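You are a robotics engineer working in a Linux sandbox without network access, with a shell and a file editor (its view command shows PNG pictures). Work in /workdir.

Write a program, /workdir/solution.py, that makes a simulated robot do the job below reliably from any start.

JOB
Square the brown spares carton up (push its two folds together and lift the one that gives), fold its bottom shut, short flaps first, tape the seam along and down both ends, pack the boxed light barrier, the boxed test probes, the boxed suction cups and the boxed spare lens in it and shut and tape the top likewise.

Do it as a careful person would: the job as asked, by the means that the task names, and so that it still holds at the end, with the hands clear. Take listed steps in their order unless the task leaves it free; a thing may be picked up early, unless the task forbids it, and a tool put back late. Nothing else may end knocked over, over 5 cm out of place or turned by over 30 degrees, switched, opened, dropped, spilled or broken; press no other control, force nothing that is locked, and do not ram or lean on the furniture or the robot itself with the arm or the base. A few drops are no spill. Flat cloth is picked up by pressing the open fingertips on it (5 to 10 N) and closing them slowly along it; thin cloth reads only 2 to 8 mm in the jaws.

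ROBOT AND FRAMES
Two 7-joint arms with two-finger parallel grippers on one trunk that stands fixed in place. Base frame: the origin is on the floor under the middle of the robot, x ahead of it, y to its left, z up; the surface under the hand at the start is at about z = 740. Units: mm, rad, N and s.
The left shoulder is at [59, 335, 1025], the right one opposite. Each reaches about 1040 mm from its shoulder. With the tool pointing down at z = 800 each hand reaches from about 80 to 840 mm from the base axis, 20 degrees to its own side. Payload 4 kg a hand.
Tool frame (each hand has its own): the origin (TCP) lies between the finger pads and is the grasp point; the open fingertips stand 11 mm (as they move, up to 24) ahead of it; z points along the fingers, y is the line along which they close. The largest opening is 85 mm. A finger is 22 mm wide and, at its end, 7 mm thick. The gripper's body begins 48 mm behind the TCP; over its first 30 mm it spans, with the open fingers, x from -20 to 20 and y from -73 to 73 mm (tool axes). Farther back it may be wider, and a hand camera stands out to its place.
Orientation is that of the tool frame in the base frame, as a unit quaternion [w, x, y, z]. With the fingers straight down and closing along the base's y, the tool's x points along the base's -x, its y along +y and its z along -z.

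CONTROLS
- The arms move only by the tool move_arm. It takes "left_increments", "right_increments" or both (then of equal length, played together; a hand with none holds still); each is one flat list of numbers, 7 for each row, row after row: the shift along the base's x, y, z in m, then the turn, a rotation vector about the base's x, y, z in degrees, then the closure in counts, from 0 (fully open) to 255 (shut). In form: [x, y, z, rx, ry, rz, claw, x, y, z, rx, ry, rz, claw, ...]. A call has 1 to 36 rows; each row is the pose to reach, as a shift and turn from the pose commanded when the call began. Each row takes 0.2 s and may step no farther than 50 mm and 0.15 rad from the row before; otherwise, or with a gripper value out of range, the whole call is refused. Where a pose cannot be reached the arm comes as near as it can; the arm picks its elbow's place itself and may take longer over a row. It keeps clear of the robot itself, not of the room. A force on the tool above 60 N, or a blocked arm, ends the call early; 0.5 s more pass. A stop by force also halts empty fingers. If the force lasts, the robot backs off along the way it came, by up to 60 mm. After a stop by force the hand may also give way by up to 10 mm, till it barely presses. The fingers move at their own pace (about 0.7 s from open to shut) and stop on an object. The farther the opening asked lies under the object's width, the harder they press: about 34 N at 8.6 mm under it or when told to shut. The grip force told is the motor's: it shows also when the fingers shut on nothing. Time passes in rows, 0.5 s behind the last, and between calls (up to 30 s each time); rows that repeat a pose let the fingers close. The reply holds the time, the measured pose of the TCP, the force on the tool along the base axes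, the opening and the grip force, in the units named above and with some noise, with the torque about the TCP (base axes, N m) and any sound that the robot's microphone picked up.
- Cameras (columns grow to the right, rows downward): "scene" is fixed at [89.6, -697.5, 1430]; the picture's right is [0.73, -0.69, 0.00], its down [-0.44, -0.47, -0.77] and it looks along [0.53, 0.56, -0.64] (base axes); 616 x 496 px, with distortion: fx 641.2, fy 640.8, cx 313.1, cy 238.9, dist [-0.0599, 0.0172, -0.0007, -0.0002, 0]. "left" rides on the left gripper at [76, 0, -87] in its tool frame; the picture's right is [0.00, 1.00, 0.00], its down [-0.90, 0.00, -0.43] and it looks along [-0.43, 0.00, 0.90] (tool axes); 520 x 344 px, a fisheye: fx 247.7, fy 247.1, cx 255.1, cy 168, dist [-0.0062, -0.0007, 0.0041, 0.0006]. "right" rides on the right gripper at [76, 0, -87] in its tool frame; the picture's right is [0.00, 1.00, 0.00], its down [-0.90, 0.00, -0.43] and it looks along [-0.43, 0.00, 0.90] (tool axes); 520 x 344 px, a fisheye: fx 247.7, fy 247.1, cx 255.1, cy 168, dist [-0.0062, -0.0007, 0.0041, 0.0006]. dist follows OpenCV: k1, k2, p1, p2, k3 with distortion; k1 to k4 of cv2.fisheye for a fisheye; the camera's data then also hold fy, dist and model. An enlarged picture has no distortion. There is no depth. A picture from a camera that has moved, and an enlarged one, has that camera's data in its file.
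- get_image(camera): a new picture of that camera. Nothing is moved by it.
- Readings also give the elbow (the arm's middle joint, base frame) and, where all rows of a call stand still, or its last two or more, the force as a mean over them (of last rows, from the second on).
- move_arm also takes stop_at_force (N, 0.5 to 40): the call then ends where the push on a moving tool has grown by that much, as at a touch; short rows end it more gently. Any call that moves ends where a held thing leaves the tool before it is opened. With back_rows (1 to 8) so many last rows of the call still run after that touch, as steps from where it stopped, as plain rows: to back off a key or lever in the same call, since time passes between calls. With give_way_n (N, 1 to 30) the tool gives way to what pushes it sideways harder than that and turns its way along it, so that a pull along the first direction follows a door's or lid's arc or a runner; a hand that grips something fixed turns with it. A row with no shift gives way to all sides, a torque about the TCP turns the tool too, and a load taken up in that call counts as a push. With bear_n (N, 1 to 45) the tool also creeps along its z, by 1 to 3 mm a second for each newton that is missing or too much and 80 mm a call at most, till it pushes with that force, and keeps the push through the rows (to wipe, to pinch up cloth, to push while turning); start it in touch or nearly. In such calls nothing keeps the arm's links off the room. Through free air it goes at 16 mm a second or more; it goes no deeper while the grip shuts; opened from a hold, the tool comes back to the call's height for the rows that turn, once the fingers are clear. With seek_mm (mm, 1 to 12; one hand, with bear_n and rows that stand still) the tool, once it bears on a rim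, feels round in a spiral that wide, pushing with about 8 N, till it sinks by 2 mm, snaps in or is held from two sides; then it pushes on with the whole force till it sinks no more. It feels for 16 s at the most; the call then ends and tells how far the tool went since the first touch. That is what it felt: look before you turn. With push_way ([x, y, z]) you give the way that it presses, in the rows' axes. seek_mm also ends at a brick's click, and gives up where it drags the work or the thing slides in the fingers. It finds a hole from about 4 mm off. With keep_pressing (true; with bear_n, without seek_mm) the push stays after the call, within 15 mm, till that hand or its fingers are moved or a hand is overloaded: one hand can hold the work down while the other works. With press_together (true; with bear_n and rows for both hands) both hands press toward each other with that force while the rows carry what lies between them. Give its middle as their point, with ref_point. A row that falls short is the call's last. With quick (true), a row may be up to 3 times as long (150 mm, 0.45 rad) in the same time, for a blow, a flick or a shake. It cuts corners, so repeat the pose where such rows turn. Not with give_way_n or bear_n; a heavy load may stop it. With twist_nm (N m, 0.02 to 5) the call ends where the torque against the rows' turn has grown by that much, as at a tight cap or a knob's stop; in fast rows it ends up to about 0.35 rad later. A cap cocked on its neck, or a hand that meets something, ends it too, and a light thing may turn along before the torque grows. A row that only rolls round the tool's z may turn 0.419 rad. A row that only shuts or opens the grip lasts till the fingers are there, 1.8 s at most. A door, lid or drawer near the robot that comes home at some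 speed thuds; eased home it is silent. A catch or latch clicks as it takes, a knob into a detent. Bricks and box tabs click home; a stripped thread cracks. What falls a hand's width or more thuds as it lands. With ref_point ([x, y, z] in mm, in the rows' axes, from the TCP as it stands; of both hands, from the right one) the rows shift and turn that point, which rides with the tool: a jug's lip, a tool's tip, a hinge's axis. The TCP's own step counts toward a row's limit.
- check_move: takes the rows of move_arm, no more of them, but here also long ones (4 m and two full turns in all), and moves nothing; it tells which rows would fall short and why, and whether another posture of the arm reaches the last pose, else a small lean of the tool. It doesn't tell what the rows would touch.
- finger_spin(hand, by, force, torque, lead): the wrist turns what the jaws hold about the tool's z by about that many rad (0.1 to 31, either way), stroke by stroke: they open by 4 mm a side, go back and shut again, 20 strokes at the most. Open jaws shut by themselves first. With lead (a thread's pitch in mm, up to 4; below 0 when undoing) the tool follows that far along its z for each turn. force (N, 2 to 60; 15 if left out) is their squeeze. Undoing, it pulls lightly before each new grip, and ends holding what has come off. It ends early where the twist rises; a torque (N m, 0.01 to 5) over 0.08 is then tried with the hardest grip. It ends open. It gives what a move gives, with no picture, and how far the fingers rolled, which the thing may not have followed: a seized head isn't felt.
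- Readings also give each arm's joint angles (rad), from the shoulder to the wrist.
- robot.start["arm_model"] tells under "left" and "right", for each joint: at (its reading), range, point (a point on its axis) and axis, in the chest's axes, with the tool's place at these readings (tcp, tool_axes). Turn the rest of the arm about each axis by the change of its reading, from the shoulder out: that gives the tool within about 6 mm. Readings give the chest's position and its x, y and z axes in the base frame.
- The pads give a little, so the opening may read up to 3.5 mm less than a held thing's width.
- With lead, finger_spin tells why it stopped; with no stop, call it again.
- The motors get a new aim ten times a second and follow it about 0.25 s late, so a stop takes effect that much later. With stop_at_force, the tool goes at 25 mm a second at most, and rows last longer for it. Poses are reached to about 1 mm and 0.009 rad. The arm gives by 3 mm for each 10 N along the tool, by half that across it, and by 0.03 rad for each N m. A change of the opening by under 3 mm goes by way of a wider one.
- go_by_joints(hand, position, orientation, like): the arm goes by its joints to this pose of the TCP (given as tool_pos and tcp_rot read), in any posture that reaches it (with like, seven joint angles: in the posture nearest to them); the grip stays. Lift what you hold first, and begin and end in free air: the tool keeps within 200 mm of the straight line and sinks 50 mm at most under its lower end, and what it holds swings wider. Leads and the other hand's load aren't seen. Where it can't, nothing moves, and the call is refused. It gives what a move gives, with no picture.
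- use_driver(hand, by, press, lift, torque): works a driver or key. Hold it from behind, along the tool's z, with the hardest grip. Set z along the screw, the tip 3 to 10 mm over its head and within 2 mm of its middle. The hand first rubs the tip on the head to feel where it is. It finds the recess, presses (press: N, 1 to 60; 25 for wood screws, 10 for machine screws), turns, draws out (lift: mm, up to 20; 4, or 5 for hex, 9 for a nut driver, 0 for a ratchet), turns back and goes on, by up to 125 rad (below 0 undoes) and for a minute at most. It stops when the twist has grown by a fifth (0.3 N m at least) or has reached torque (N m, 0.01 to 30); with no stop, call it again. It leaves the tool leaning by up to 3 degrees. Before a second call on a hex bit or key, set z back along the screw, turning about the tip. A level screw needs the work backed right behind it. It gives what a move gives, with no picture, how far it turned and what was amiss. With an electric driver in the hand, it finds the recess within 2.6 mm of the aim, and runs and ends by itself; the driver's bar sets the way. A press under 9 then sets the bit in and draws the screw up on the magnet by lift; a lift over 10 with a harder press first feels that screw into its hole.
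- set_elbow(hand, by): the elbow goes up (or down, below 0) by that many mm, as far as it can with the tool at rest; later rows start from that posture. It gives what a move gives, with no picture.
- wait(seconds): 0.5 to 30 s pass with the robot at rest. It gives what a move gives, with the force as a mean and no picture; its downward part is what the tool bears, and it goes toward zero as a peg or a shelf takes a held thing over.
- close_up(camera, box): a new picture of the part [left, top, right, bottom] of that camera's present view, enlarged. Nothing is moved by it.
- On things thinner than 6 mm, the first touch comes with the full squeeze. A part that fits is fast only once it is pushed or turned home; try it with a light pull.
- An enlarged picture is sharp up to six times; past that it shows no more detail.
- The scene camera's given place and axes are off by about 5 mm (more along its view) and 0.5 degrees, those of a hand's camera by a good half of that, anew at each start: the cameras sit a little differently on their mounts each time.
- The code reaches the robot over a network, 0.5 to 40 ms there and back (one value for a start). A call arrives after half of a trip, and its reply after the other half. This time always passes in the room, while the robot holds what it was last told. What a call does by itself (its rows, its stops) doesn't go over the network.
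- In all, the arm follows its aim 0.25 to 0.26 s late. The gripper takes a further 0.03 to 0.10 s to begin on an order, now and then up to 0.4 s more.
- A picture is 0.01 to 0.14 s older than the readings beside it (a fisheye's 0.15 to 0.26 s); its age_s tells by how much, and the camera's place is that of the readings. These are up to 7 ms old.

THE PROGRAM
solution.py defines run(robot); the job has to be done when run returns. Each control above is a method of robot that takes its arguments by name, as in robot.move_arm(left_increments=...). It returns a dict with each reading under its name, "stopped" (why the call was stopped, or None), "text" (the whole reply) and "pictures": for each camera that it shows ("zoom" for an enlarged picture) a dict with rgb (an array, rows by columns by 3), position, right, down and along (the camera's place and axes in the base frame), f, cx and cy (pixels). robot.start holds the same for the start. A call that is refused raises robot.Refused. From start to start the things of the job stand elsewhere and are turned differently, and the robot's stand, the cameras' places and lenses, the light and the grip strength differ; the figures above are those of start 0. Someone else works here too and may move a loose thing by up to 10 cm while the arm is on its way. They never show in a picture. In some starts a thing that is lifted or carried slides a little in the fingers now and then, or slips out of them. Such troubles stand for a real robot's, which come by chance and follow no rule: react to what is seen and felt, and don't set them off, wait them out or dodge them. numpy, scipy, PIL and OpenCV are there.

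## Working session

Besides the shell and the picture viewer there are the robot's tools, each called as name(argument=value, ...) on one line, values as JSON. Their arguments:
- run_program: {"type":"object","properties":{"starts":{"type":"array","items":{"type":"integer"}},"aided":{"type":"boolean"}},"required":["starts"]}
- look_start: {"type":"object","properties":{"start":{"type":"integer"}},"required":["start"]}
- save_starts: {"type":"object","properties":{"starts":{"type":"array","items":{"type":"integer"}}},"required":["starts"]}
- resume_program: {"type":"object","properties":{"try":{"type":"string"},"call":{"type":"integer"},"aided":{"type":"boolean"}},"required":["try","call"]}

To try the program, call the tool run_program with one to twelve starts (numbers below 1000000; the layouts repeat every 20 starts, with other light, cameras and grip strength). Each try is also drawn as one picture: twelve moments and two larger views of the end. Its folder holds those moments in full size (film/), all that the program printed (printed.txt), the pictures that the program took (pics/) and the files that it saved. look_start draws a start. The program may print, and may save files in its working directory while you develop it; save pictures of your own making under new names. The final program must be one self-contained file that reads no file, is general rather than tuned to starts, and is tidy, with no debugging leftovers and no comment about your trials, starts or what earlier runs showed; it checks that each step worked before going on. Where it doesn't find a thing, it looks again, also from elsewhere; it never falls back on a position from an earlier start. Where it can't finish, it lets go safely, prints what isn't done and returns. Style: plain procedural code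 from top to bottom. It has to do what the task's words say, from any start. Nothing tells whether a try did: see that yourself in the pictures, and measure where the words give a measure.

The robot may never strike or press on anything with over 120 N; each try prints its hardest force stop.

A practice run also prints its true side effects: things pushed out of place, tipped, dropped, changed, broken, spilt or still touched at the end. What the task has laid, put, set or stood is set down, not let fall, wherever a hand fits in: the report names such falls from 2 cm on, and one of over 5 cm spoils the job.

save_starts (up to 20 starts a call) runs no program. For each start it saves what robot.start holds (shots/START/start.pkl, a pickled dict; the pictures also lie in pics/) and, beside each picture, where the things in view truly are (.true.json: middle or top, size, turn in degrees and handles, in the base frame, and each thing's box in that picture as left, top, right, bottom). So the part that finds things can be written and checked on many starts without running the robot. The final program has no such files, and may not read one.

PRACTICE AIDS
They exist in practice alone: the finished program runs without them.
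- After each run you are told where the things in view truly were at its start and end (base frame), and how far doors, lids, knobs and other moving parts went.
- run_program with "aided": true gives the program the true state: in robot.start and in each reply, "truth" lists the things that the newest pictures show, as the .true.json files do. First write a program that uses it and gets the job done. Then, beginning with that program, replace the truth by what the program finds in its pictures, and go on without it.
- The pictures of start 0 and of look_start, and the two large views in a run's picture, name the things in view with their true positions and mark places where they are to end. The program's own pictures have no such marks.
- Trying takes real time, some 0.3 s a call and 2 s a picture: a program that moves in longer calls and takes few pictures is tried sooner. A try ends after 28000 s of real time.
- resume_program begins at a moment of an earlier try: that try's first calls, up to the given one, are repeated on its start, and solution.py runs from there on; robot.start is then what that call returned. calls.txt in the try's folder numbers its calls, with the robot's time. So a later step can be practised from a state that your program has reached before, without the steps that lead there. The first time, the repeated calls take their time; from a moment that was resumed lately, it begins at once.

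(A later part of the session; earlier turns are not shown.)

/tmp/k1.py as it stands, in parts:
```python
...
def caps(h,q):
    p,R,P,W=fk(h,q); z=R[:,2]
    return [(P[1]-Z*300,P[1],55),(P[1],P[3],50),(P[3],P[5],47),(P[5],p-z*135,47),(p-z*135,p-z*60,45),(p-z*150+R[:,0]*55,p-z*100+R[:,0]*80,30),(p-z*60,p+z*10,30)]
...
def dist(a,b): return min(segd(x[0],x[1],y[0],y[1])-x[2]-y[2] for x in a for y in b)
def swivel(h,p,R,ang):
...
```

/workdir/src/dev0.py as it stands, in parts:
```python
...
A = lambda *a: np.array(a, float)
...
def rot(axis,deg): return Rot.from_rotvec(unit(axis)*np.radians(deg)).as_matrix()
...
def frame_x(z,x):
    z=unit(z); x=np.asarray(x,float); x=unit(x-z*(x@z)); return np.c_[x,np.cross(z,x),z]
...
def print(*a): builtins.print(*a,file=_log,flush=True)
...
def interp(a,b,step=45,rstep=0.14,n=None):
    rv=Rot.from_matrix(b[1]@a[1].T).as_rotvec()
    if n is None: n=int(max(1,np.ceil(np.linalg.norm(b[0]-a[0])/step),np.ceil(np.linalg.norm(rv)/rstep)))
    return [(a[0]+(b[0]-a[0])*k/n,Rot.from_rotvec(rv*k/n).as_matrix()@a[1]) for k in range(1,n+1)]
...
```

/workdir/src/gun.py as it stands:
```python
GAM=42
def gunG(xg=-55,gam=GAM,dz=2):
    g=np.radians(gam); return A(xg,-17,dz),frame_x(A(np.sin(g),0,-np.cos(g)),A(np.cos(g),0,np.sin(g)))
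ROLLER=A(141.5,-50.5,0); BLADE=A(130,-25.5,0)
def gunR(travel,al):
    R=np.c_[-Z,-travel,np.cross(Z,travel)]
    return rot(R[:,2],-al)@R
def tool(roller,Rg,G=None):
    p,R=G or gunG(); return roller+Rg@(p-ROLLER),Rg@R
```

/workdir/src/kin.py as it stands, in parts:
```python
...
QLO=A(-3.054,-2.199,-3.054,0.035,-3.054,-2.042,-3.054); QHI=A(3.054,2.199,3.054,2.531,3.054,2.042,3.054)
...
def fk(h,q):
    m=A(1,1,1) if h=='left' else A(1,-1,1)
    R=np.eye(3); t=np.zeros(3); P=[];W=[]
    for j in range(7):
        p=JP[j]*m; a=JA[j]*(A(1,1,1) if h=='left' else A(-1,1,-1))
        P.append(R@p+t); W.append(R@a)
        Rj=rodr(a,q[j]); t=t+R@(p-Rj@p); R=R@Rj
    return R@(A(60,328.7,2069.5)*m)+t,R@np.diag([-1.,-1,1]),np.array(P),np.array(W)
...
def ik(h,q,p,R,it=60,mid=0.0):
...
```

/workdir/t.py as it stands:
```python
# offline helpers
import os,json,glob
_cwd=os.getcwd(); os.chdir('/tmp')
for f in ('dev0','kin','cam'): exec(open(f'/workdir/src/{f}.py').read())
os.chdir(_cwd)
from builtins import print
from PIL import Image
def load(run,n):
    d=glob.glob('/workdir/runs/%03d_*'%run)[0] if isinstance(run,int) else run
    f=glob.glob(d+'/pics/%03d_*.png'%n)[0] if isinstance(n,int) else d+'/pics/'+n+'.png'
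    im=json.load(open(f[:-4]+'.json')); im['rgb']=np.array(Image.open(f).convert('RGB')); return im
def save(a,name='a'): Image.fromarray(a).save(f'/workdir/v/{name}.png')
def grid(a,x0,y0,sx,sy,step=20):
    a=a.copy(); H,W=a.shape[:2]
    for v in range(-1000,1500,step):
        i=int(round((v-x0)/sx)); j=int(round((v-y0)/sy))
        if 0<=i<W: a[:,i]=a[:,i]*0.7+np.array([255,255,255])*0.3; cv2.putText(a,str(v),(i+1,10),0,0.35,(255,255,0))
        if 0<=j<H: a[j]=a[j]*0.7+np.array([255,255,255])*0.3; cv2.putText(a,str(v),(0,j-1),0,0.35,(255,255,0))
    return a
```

View /workdir/v/a.png

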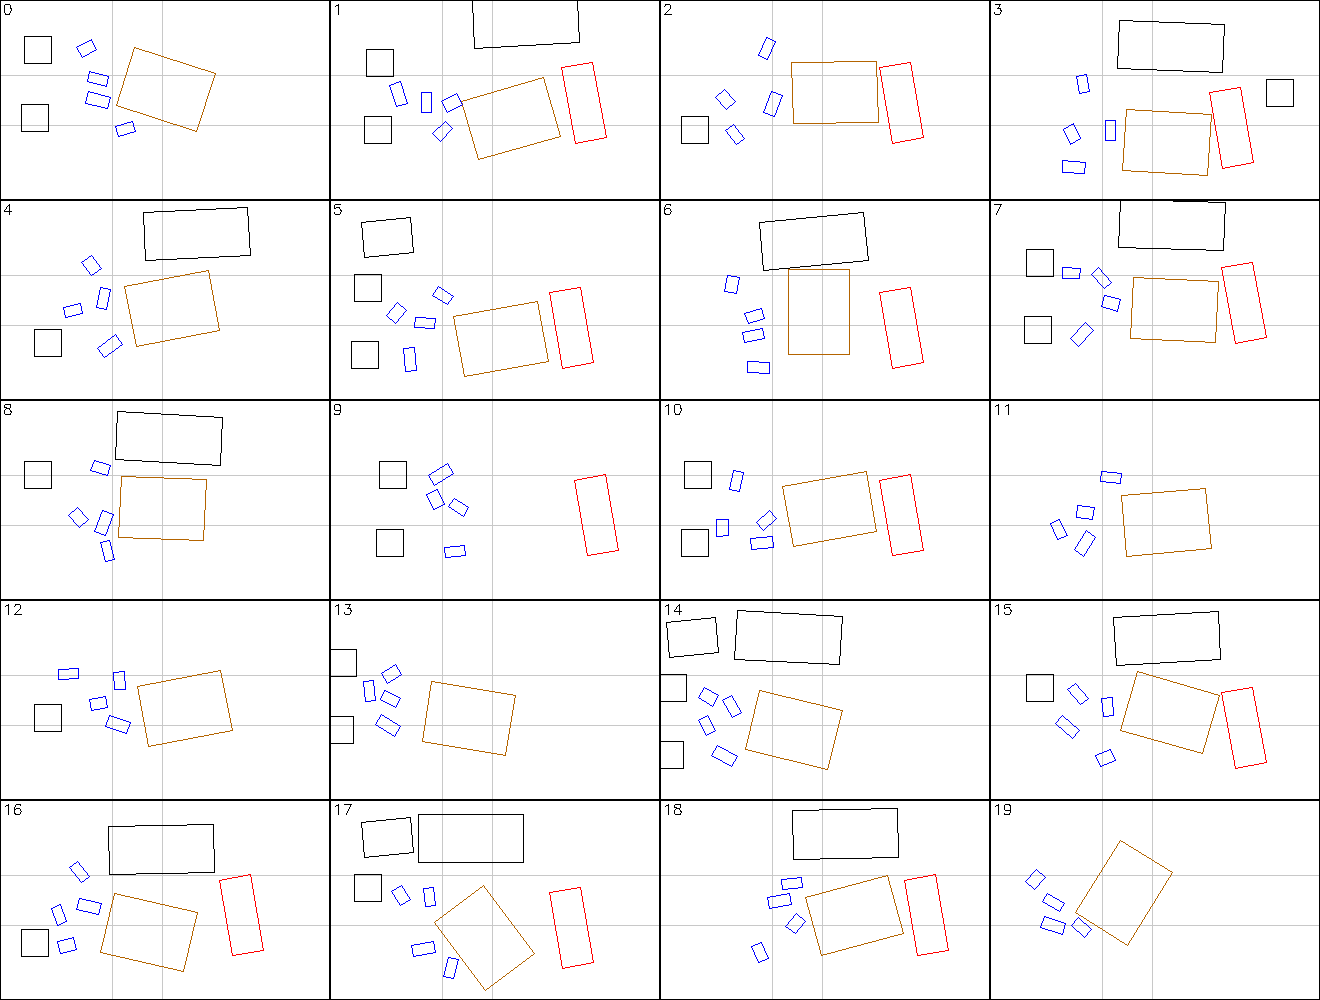

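```bash
cd /workdir && cat > /tmp/k2.py <<'E'
src=open('/tmp/k1.py').read().split("if __name__")[0]; exec(src)
def follow(h,q,poses,mid=0.02):
    out=[]
    for a,b in zip(poses,poses[1:]):
        for p,R in interp(a,b,10,0.04):
            q,e=ik(h,q,p,R,3,mid=mid); q,e=ik(h,q,p,R,10)
        out.append((q.copy(),e))
    return out
np.set_printoptions(precision=2,suppress=True,linewidth=200)
for top in (915,843):
  for C in (A(450,-150,0),A(450,-220,0)):
    for yaw in (10,20,30):
      for gam in (42,52):
        Rc=rot(Z,yaw); w,u=Rc[:,0],Rc[:,1]; G=gunG(gam=gam)
        g=A(439,-566,769); Rg=rot(Z,10); p0=tool(g+Rg@ROLLER+Z*250,Rg,G)
        q=swivel('right',*p0,0)
        if q[5]<0: q=q+A(0,0,0,0,np.pi,-2*q[5],np.pi); q=(q+np.pi)%(2*np.pi)-np.pi
        st=[(-125,-50,45),(-110,5,45),(-95,12,0),(92,12,-25),(115,-50,-48)]
        ps=[p0]+[tool(C+u*a+Z*(top+z),gunR(u,al),G) for a,z,al in st]
        r=follow('right',q,ps)
        mar=[min((x-QLO).min(),(QHI-x).min()) for x,e in r]
        qe=r[-1][0]; rc=caps('right',qe); res=[]
        for az in (30,45):
          for el in (32,45):
            z=-(np.cos(np.radians(el))*(u*np.cos(np.radians(az))+w*np.sin(np.radians(az)))+Z*np.sin(np.radians(el)))
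            R=frame_x(z,Z); p=C+w*35-u*20+Z*top-z*20
            ds=[]
            for sw in (0,40):
                ql=swivel('left',p,R,sw); ds.append(-999 if ql is None else min(dist(caps('left',ql),rc),dist(caps('left',ql),caps('right',r[-2][0]))))
            res.append('%d/%d'%tuple(ds))
        print(top,C[:2].astype(int),yaw,gam,'marg',np.array(mar),'err %.0f'%max(e for _,e in r),'J6',np.array([x[5] for x,_ in r]),'elb',fk('right',qe)[2][3].astype(int),res)
E
python3 /tmp/k2.py 2>&1 | cut -c1-200
```

```text
915 [ 450 -150] 10 42 marg [0.07 0.23 0.38 0.47 0.5 ] err 0 J6 [0.56 0.64 0.62 1.06 1.21] elb [   9  -33 1319] ['-8/56', '-19/41', '-9/45', '-21/31']
915 [ 450 -150] 10 52 marg [0.05 0.19 0.56 0.68 0.64] err 0 J6 [0.83 0.9  0.93 1.12 1.33] elb [   3   -4 1285] ['-49/28', '-64/11', '-43/19', '-61/0']
915 [ 450 -150] 20 42 marg [0.   0.15 0.45 0.65 0.62] err 0 J6 [0.8  0.87 0.75 0.94 1.03] elb [ -40  -74 1344] ['60/63', '41/41', '58/89', '49/77']
915 [ 450 -150] 20 52 marg [0.   0.12 0.58 0.54 0.58] err 0 J6 [1.06 1.13 1.07 0.96 1.11] elb [ -67  -39 1301] ['19/63', '8/42', '21/84', '8/70']
915 [ 450 -150] 30 42 marg [0.   0.11 0.53 0.51 0.62] err 1 J6 [1.11 1.15 1.03 0.91 0.83] elb [ -94 -122 1356] ['63/63', '41/41', '89/89', '77/77']
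915 [ 450 -150] 30 52 marg [0.   0.1  0.51 0.69 0.24] err 2 J6 [1.37 1.42 1.31 1.32 1.8 ] elb [ 217 -109 1346] ['63/63', '42/42', '88/89', '77/77']
915 [ 450 -220] 10 42 marg [0.   0.15 0.4  0.5  0.53] err 0 J6 [0.81 0.88 0.77 1.03 1.11] elb [   6  -72 1353] ['35/63', '23/41', '30/84', '17/66']
915 [ 450 -220] 10 52 marg [0.   0.13 0.57 0.74 0.71] err 0 J6 [1.07 1.13 1.07 1.06 1.17] elb [ -10  -41 1323] ['-8/63', '-23/42', '-4/54', '-22/32']
915 [ 450 -220] 20 42 marg [0.   0.12 0.48 0.48 0.6 ] err 1 J6 [1.09 1.14 1.02 1.   0.96] elb [ -42 -115 1372] ['63/63', '41/41', '89/89', '77/77']
915 [ 450 -220] 20 52 marg [0.   0.1  0.52 0.66 0.68] err 1 J6 [1.35 1.4  1.29 1.   0.99] elb [ -73  -81 1337] ['62/63', '42/42', '63/89', '50/77']
915 [ 450 -220] 30 42 marg [0.   0.08 0.43 0.36 0.4 ] err 4 J6 [1.42 1.45 1.3  1.15 0.82] elb [ -79 -167 1387] ['63/63', '41/41', '89/89', '77/77']
915 [ 450 -220] 30 52 marg [0.   0.06 0.41 0.54 0.56] err 7 J6 [1.68 1.71 1.53 1.3  0.84] elb [-110 -139 1359] ['63/63', '42/42', '89/89', '77/77']
843 [ 450 -150] 10 42 marg [0.07 0.23 0.2  0.42 0.44] err 0 J6 [0.48 0.54 0.23 0.92 1.13] elb [  16   -4 1287] ['-6/39', '-11/31', '-9/29', '-17/22']
843 [ 450 -150] 10 52 marg [0.04 0.18 0.37 0.72 0.7 ] err 0 J6 [0.75 0.82 0.7  0.91 1.2 ] elb [  -7   22 1245] ['-51/7', '-55/-5', '-51/-2', '-64/-14']
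843 [ 450 -150] 20 42 marg [0.   0.14 0.27 0.5  0.67] err 0 J6 [0.77 0.82 0.55 0.69 0.88] elb [ -62  -32 1296] ['63/63', '41/41', '65/89', '58/77']
843 [ 450 -150] 20 52 marg [0.   0.12 0.43 0.59 0.24] err 0 J6 [1.03 1.09 0.95 1.45 1.8 ] elb [ 240  -55 1287] ['18/63', '10/42', '20/65', '10/55']
843 [ 450 -150] 30 42 marg [0.   0.11 0.36 0.36 0.29] err 2 J6 [1.13 1.16 1.01 1.25 1.75] elb [ 224  -67 1309] ['63/63', '41/41', '89/89', '77/77']
843 [ 450 -150] 30 52 marg [0.   0.09 0.52 0.53 0.25] err 4 J6 [1.38 1.41 1.28 1.41 1.79] elb [ 239  -70 1303] ['63/63', '42/42', '89/89', '77/77']
843 [ 450 -220] 10 42 marg [0.   0.15 0.21 0.47 0.57] err 0 J6 [0.78 0.84 0.57 0.81 0.97] elb [  -6  -27 1310] ['40/63', '33/41', '37/76', '26/66']
843 [ 450 -220] 10 52 marg [0.   0.13 0.38 0.64 0.73] err 0 J6 [1.03 1.09 0.94 0.8  1.02] elb [ -28   -1 1273] ['-6/54', '-15/38', '-7/39', '-21/24']
843 [ 450 -220] 20 42 marg [0.   0.11 0.3  0.33 0.55] err 2 J6 [1.12 1.15 0.98 0.61 0.71] elb [ -93  -55 1304] ['63/63', '41/41', '89/89', '77/77']
843 [ 450 -220] 20 52 marg [0.   0.1  0.46 0.5  0.27] err 3 J6 [1.36 1.39 1.24 1.34 1.78] elb [ 260  -94 1310] ['63/63', '42/42', '67/89', '56/77']
843 [ 450 -220] 30 42 marg [0.   0.08 0.41 0.19 0.31] err 10 J6 [1.49 1.5  1.33 1.2  1.73] elb [ 231  -93 1327] ['63/63', '41/41', '89/89', '77/77']
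843 [ 450 -220] 30 52 marg [0.   0.06 0.5  0.36 0.28] err 15 J6 [1.74 1.75 1.54 1.38 1.76] elb [ 250 -103 1324] ['63/63', '42/42', '89/89', '77/77']
```

```bash
cd /workdir && cat > /tmp/k3.py <<'E'
src=open('/tmp/k2.py').read().split("for top in")[0]; exec(src)
for flip in (0,1):
 for top in (915,843):
  for C in (A(450,-150,0),A(450,-220,0)):
    for yaw,gam in ((18,42),):
        Rc=rot(Z,yaw); w,u=Rc[:,0],Rc[:,1]; G=gunG(gam=gam)
        if flip: G=(G[0],G[1]@rot(Z,180))
        g=A(439,-566,769); Rg=rot(Z,10); p0=tool(g+Rg@ROLLER+Z*250,Rg,G)
        q=swivel('right',*p0,0)
        if q[5]<0: q=q+A(0,0,0,0,np.pi,-2*q[5],np.pi); q=(q+np.pi)%(2*np.pi)-np.pi
        st=[(-125,-50,45),(-110,5,45),(-95,12,0),(92,12,-25),(115,-50,-48)]
        ps=[p0]+[tool(C+u*a+Z*(top+z),gunR(u,al),G) for a,z,al in st]
        r=follow('right',q,ps)
        print(flip,top,C[:2],q)
        for x,e in r: print('     ',x,'%.0f'%e,fk('right',x)[2][3].astype(int))
E
python3 /tmp/k3.py 2>&1 | cut -c1-200
```

```text
0 915 [ 450. -150.] [-1.12  0.17  0.07  2.05 -0.92  0.99  1.92]
      [-1.52  1.4  -1.69  1.85  0.67  0.75  3.04] 0 [  69 -743 1100]
      [-1.5   1.36 -1.82  1.84  0.7   0.82  2.89] 0 [  74 -739 1119]
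      [-1.55  0.61 -2.15  2.1   1.03  0.71  2.41] 0 [  50 -565 1373]
      [-1.33 -0.19 -2.44  1.86  0.92  0.96  2.03] 0 [  24 -253 1437]
      [-1.3  -0.71 -2.47  1.64  0.8   1.07  2.09] 0 [ -30  -65 1340]
0 915 [ 450. -220.] [-1.12  0.17  0.07  2.05 -0.92  0.99  1.92]
      [-1.53  1.55 -1.84  1.67  0.77  1.03  3.05] 0 [  65 -750 1038]
      [-1.5   1.5  -1.96  1.67  0.78  1.09  2.93] 0 [  74 -749 1059]
      [-1.5   0.88 -2.2   2.07  1.15  0.96  2.48] 0 [  66 -651 1296]
      [-1.26 -0.01 -2.38  2.02  1.06  1.    1.96] 0 [  42 -328 1445]
      [-1.25 -0.6  -2.42  1.88  0.91  0.99  1.97] 0 [ -32 -106 1369]
0 843 [ 450. -150.] [-1.12  0.17  0.07  2.05 -0.92  0.99  1.92]
      [-1.52  1.54 -1.6   1.89  0.82  0.7   3.05] 0 [  71 -750 1042]
      [-1.5   1.49 -1.73  1.91  0.84  0.76  2.9 ] 0 [  75 -748 1064]
      [-1.5   0.53 -1.92  2.28  1.32  0.45  2.14] 0 [  60 -538 1390]
      [-1.29 -0.32 -2.33  2.    0.96  0.75  1.86] 0 [   5 -202 1422]
      [-1.3  -0.85 -2.45  1.7   0.78  0.95  1.97] 0 [ -42  -26 1298]
0 843 [ 450. -220.] [-1.12  0.17  0.07  2.05 -0.92  0.99  1.92]
      [-1.53  1.73 -1.82  1.71  0.94  1.05  3.05] 1 [  65 -746  964]
      [-1.5   1.67 -1.93  1.73  0.94  1.08  2.93] 0 [  74 -749  990]
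      [-1.43  0.98 -2.08  2.25  1.41  0.91  2.27] 0 [  92 -674 1264]
      [-0.99 -0.24 -1.95  2.17  1.04  0.66  1.83] 0 [  -9 -249 1432]
      [-1.17 -0.83 -2.27  1.94  0.79  0.76  1.93] 0 [ -76  -48 1306]
1 915 [ 450. -150.] [-1.12  0.17  0.07  2.05 -0.92  0.99 -1.22]
      [-1.02  0.63 -0.34  1.87 -1.06  1.08  1.42] 0 [ 182 -542 1366]
      [-1.02  0.5  -0.35  1.86 -1.05  1.15  1.29] 0 [ 159 -503 1394]
      [-0.86 -0.25 -0.59  2.11 -0.93  0.68  1.13] 0 [ -14 -253 1431]
      [-0.99 -1.03 -1.09  1.85 -0.77  0.91  0.4 ] 0 [-147  -29 1235]
      [-1.03 -1.45 -1.24  1.63 -0.68  1.04  0.18] 0 [-164   23 1068]
1 915 [ 450. -220.] [-1.12  0.17  0.07  2.05 -0.92  0.99 -1.22]
      [-1.1   0.71 -0.33  1.69 -0.94  1.19  1.34] 0 [ 177 -575 1345]
      [-1.11  0.6  -0.35  1.68 -0.94  1.26  1.24] 0 [ 159 -542 1374]
      [-1.   -0.18 -0.5   2.08 -0.97  0.81  1.35] 0 [  12 -267 1438]
      [-0.99 -1.03 -0.93  2.02 -0.89  0.9   0.68] 0 [-146  -30 1236]
      [-0.99 -1.5  -1.14  1.88 -0.83  0.98  0.42] 0 [-178   16 1046]
1 843 [ 450. -150.] [-1.12  0.17  0.07  2.05 -0.92  0.99 -1.22]
      [-1.01  0.78 -0.32  1.91 -1.11  0.99  1.61] 0 [ 212 -582 1325]
      [-1.01  0.64 -0.34  1.93 -1.1   1.04  1.49] 0 [ 188 -544 1363]
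      [-0.75 -0.11 -0.6   2.29 -1.23  0.41  1.47] 0 [  17 -299 1442]
      [-0.99 -1.09 -1.23  1.99 -0.87  0.74  0.4 ] 0 [-155  -22 1214]
      [-1.01 -1.55 -1.36  1.69 -0.73  0.96  0.09] 0 [-171   21 1028]
1 843 [ 450. -220.] [-1.12  0.17  0.07  2.05 -0.92  0.99 -1.22]
      [-1.09  0.84 -0.32  1.72 -0.96  1.1   1.49] 0 [ 198 -610 1305]
      [-1.1   0.72 -0.33  1.75 -0.96  1.15  1.4 ] 0 [ 180 -577 1342]
      [-0.97 -0.06 -0.54  2.26 -1.2   0.6   1.66] 0 [  38 -309 1444]
      [-0.97 -1.04 -1.12  2.17 -1.    0.68  0.69] 0 [-154  -33 1232]
      [-0.96 -1.57 -1.31  1.93 -0.87  0.87  0.31] 0 [-189    8 1017]
```

```bash
cd /workdir && cat runs/*/log.txt runs/*/printed.txt | grep -E '^\s+(!|>)|STOP' | sed -E 's/[0-9]+(\.[0-9]+)?/N/g' | sort | uniq -c | sort -rn | cut -c1-330 | head -40; python3 - <<'E'
import pickle,numpy as np
for s in range(20):
    d=pickle.load(open(f'/workdir/shots/{s}/start.pkl','rb'))
    print(s,np.round(d['left_tool_pos']).astype(int),np.round(d['left_joint angles'],1),np.round(d['right_tool_pos']).astype(int),np.round(d['right_joint angles'],1),np.round(d['chest position']).astype(int))
print(d.keys()); print(d['arm_model']['left'])
E
```

```text
      7    > stopped in row N (right hand): the force on the tool changed by as much as was asked; the commanded pose now lies on the row's line, as far along as the tool got
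      6    ! left hand out of reach, approached as far as the arm can: row N (row N: joint N at its end (N is at the shoulder); short by N mm and N rad)
      3    > stops so far: N, the hardest at N N
      3    > stops so far: N
      3    > right hand out of reach, approached as far as the arm can: row N
      3    ! right hand out of reach, approached as far as the arm can: row N (row N: joint N at its end (N is at the shoulder); short by N mm and N rad)
      2 STOP t N stopped stopped in row N (left hand): the arm was blocked (hand on something outside); the commanded pose is now the measured one
      2    > stopped in row N (right hand): the force on the tool passed its limit at N N (the readings are from after the stop); the commanded pose is now the measured one
      2    > stopped in row N (left hand): the arm was blocked (hand on something outside); the commanded pose is now the measured one
      2    > right hand out of reach, approached as far as the arm can: row N (row N: joint N, N at its end (N is at the shoulder); short by N mm and N rad)
      2    > right hand out of reach, approached as far as the arm can: row N (row N: joint N at its end (N is at the shoulder); short by N mm and N rad)
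      1 STOP t N stopped stopped in row N (right hand): the force on the tool passed its limit at N N (the readings are from after the stop); the commanded pose is now the measured one
      1 STOP t N stopped stopped in row N (right hand): the force on the tool changed by as much as was asked; the commanded pose now lies on the row's line, as far along as the tool got
      1 STOP t N stopped stopped in row N (right hand): the arm was blocked; the commanded pose is now the measured one
      1 STOP t N stopped stopped in row N (left hand): the held thing left the tool; the commanded pose is now the measured one
      1 STOP t N stopped stopped in row N (left hand): the force on the tool changed by as much as was asked; the commanded pose now lies on the row's line, as far along as the tool got
      1    > stopped in row N (right hand): the arm was blocked; the commanded pose is now the measured one
      1    > stopped in row N (left hand): the held thing left the tool; the commanded pose is now the measured one
      1    > stopped in row N (left hand): the force on the tool changed by as much as was asked; the commanded pose now lies on the row's line, as far along as the tool got
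      1    > left hand out of reach, approached as far as the arm can: row N (row N: joint N, N at its end (N is at the shoulder); short by N mm and N rad)
      1    > left hand out of reach, approached as far as the arm can: row N (row N: joint N at its end (N is at the shoulder); short by N mm and N rad)
      1    > heard: rip, rip
      1    > heard: rip
      1    ! right hand out of reach, approached as far as the arm can: row N (row N: the arm would meet the other arm; short by N mm and N rad)
      1    ! left hand out of reach, approached as far as the arm can: row N (row N: the arm can't take that pose from this posture; short by N mm and N rad)
      1    ! left hand out of reach, approached as far as the arm can: row N (row N: joint N, N at its end (N is at the shoulder); short by N mm and N rad)
0 [519 161 984] [-0.1  0.6 -0.9  1.4  0.5  1.3  2.4] [ 489 -238 1039] [-0.5  0.5 -1.1  1.5  0.5  1.4  2.5] [   0    0 1025]
1 [ 451   89 1066] [ 0.3  0.4 -0.4  1.3  0.1  1.4  2.5] [ 508 -448 1057] [ 0.4  0.5  1.1  1.4 -0.4  1.5 -2.5] [   0    0 1025]
2 [ 453   79 1054] [ 0.3  0.4 -0.4  1.3  0.2  1.4  2.4] [ 465 -281 1059] [-0.7  0.6 -1.4  1.5  0.6  1.5  2.4] [   0    0 1025]
3 [ 375   25 1055] [ 0.7  0.3 -0.1  1.4  0.   1.4  2.3] [ 549 -421  981] [ 0.3  0.6  0.9  1.4 -0.5  1.3 -2.6] [   0    0 1025]
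4 [ 452   81 1061] [ 0.3  0.4 -0.3  1.3  0.1  1.4  2.5] [ 483 -250 1013] [-0.4  0.5 -0.9  1.6  0.4  1.3  2.6] [   0    0 1025]
5 [ 518  164 1016] [-0.1  0.6 -0.7  1.4  0.4  1.4  2.5] [ 441 -318 1074] [-0.9  0.6 -1.6  1.6  0.6  1.6  2.5] [   0    0 1025]
6 [ 374   44 1047] [ 0.4  0.3 -0.4  1.5  0.1  1.3  2.3] [ 444 -313 1041] [-0.9  0.7 -1.6  1.6  0.7  1.5  2.4] [   0    0 1025]
7 [ 526  138 1028] [ 0.   0.6 -0.7  1.3  0.3  1.4  2.5] [ 555 -424 1020] [ 0.4  0.7  1.2  1.3 -0.6  1.5 -2.5] [   0    0 1025]
8 [ 511  186 1050] [-0.2  0.5 -0.8  1.3  0.4  1.5  2.5] [ 467 -279 1020] [-0.7  0.7 -1.5  1.6  0.7  1.5  2.3] [   0    0 1025]
9 [456  62 998] [ 0.3  0.5 -0.4  1.4  0.2  1.3  2.4] [ 459 -428 1037] [ 0.7  0.5  1.4  1.6 -0.5  1.5 -2.3] [   0    0 1025]
10 [ 442  129 1046] [ 0.1  0.3 -0.5  1.5  0.2  1.4  2.5] [ 448 -308 1075] [-0.8  0.6 -1.5  1.5  0.6  1.6  2.5] [   0    0 1025]
11 [ 374   43 1026] [ 0.7  0.3 -0.   1.6  0.   1.3  2.4] [ 450 -304 1060] [-0.8  0.6 -1.5  1.6  0.6  1.6  2.4] [   0    0 1025]
12 [ 374   44 1051] [ 0.4  0.3 -0.4  1.5  0.1  1.4  2.3] [ 426 -338 1067] [ 2.1 -0.7  1.3  1.7  0.7  1.6  2.4] [   0    0 1025]
13 [ 510  295 1015] [-0.5  0.6 -1.   1.5  0.5  1.4  2.6] [ 523 -148 1026] [ 0.   0.5 -0.6  1.3  0.3  1.4  2.5] [   0    0 1025]
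14 [ 513  360 1030] [-0.8  0.7 -1.3  1.4  0.6  1.5  2.6] [ 532 -113 1028] [ 0.1  0.6 -0.5  1.2  0.3  1.4  2.5] [   0    0 1025]
15 [ 538   77 1034] [ 0.3  0.6 -0.4  1.1  0.3  1.5  2.5] [ 513 -360 1034] [ 0.5  0.5  0.9  1.5 -0.4  1.4 -2.7] [   0    0 1025]
16 [ 420  186 1081] [-0.1  0.2 -0.6  1.5  0.1  1.4  2.6] [ 493 -229 1001] [-0.4  0.6 -1.1  1.5  0.5  1.3  2.4] [   0    0 1025]
17 [ 515  172 1028] [ 0.   0.5 -0.5  1.3  0.2  1.4  2.6] [ 499 -335  984] [ 0.7  0.5  1.1  1.6 -0.5  1.3 -2.7] [   0    0 1025]
18 [ 375  -24 1052] [ 0.9  0.4  0.1  1.3 -0.   1.4  2.3] [ 503 -465  973] [ 0.3  0.5  0.9  1.6 -0.4  1.2 -2.5] [   0    0 1025]
19 [ 488  239 1044] [-0.5  0.6 -1.2  1.5  0.6  1.5  2.4] [ 522 -148  990] [ 0.   0.6 -0.6  1.4  0.3  1.3  2.5] [   0    0 1025]
dict_keys(['stopped', 'text', 'clock', 'left_tool_pos', 'left_tcp_rot', 'left_wrist_force', 'left_moment', 'left_grip_width', 'left_gripper_force', 'left_joint angles', 'left_elbow', 'right_tool_pos', 'right_tcp_rot', 'right_wrist_force', 'right_moment', 'right_grip_width', 'right_gripper_force', 'right_joint angles', 'right_elbow', 'chest position', 'chest axes', 'pictures', 'arm_model'])
{'at': [-0.50911, 0.5997, -1.24826, 1.45473, 0.56706, 1.48824, 2.41152], 'range': [[-3.05433, 3.05433], [-2.19911, 2.19911], [-3.05433, 3.05433], [0.03491, 2.53073], [-3.05433, 3.05433], [-2.04204, 2.04204], [-3.05433, 3.05433]], 'point': [[60.0, 330.0, -128.4], [57.4, 334.7, 0.0], [158.0, 398.1, 173.7], [258.3, 451.8, 350.8], [409.8, 309.2, 337.1], [488.4, 238.7, 328.4], [488.3, 238.6, 160.9]], 'axis': [[0.0, 0.0, -1.0], [-0.4874, 0.8732, 0.0], [0.4928, 0.2751, 0.8255], [0.5292, 0.6584, -0.5353], [0.7432, -0.6641, -0.0821], [0.6663, 0.7457, 0.0002], [0.0004, -0.0001, -1.0]], 'slides': [False, False, False, False, False, False, False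], 'tcp': [488.4, 238.5, 18.9], 'tool_axes': [[-1.0, -0.0008, -0.0004], [-0.0008, 1.0, -0.0001], [0.0004, -0.0001, -1.0]]}
```

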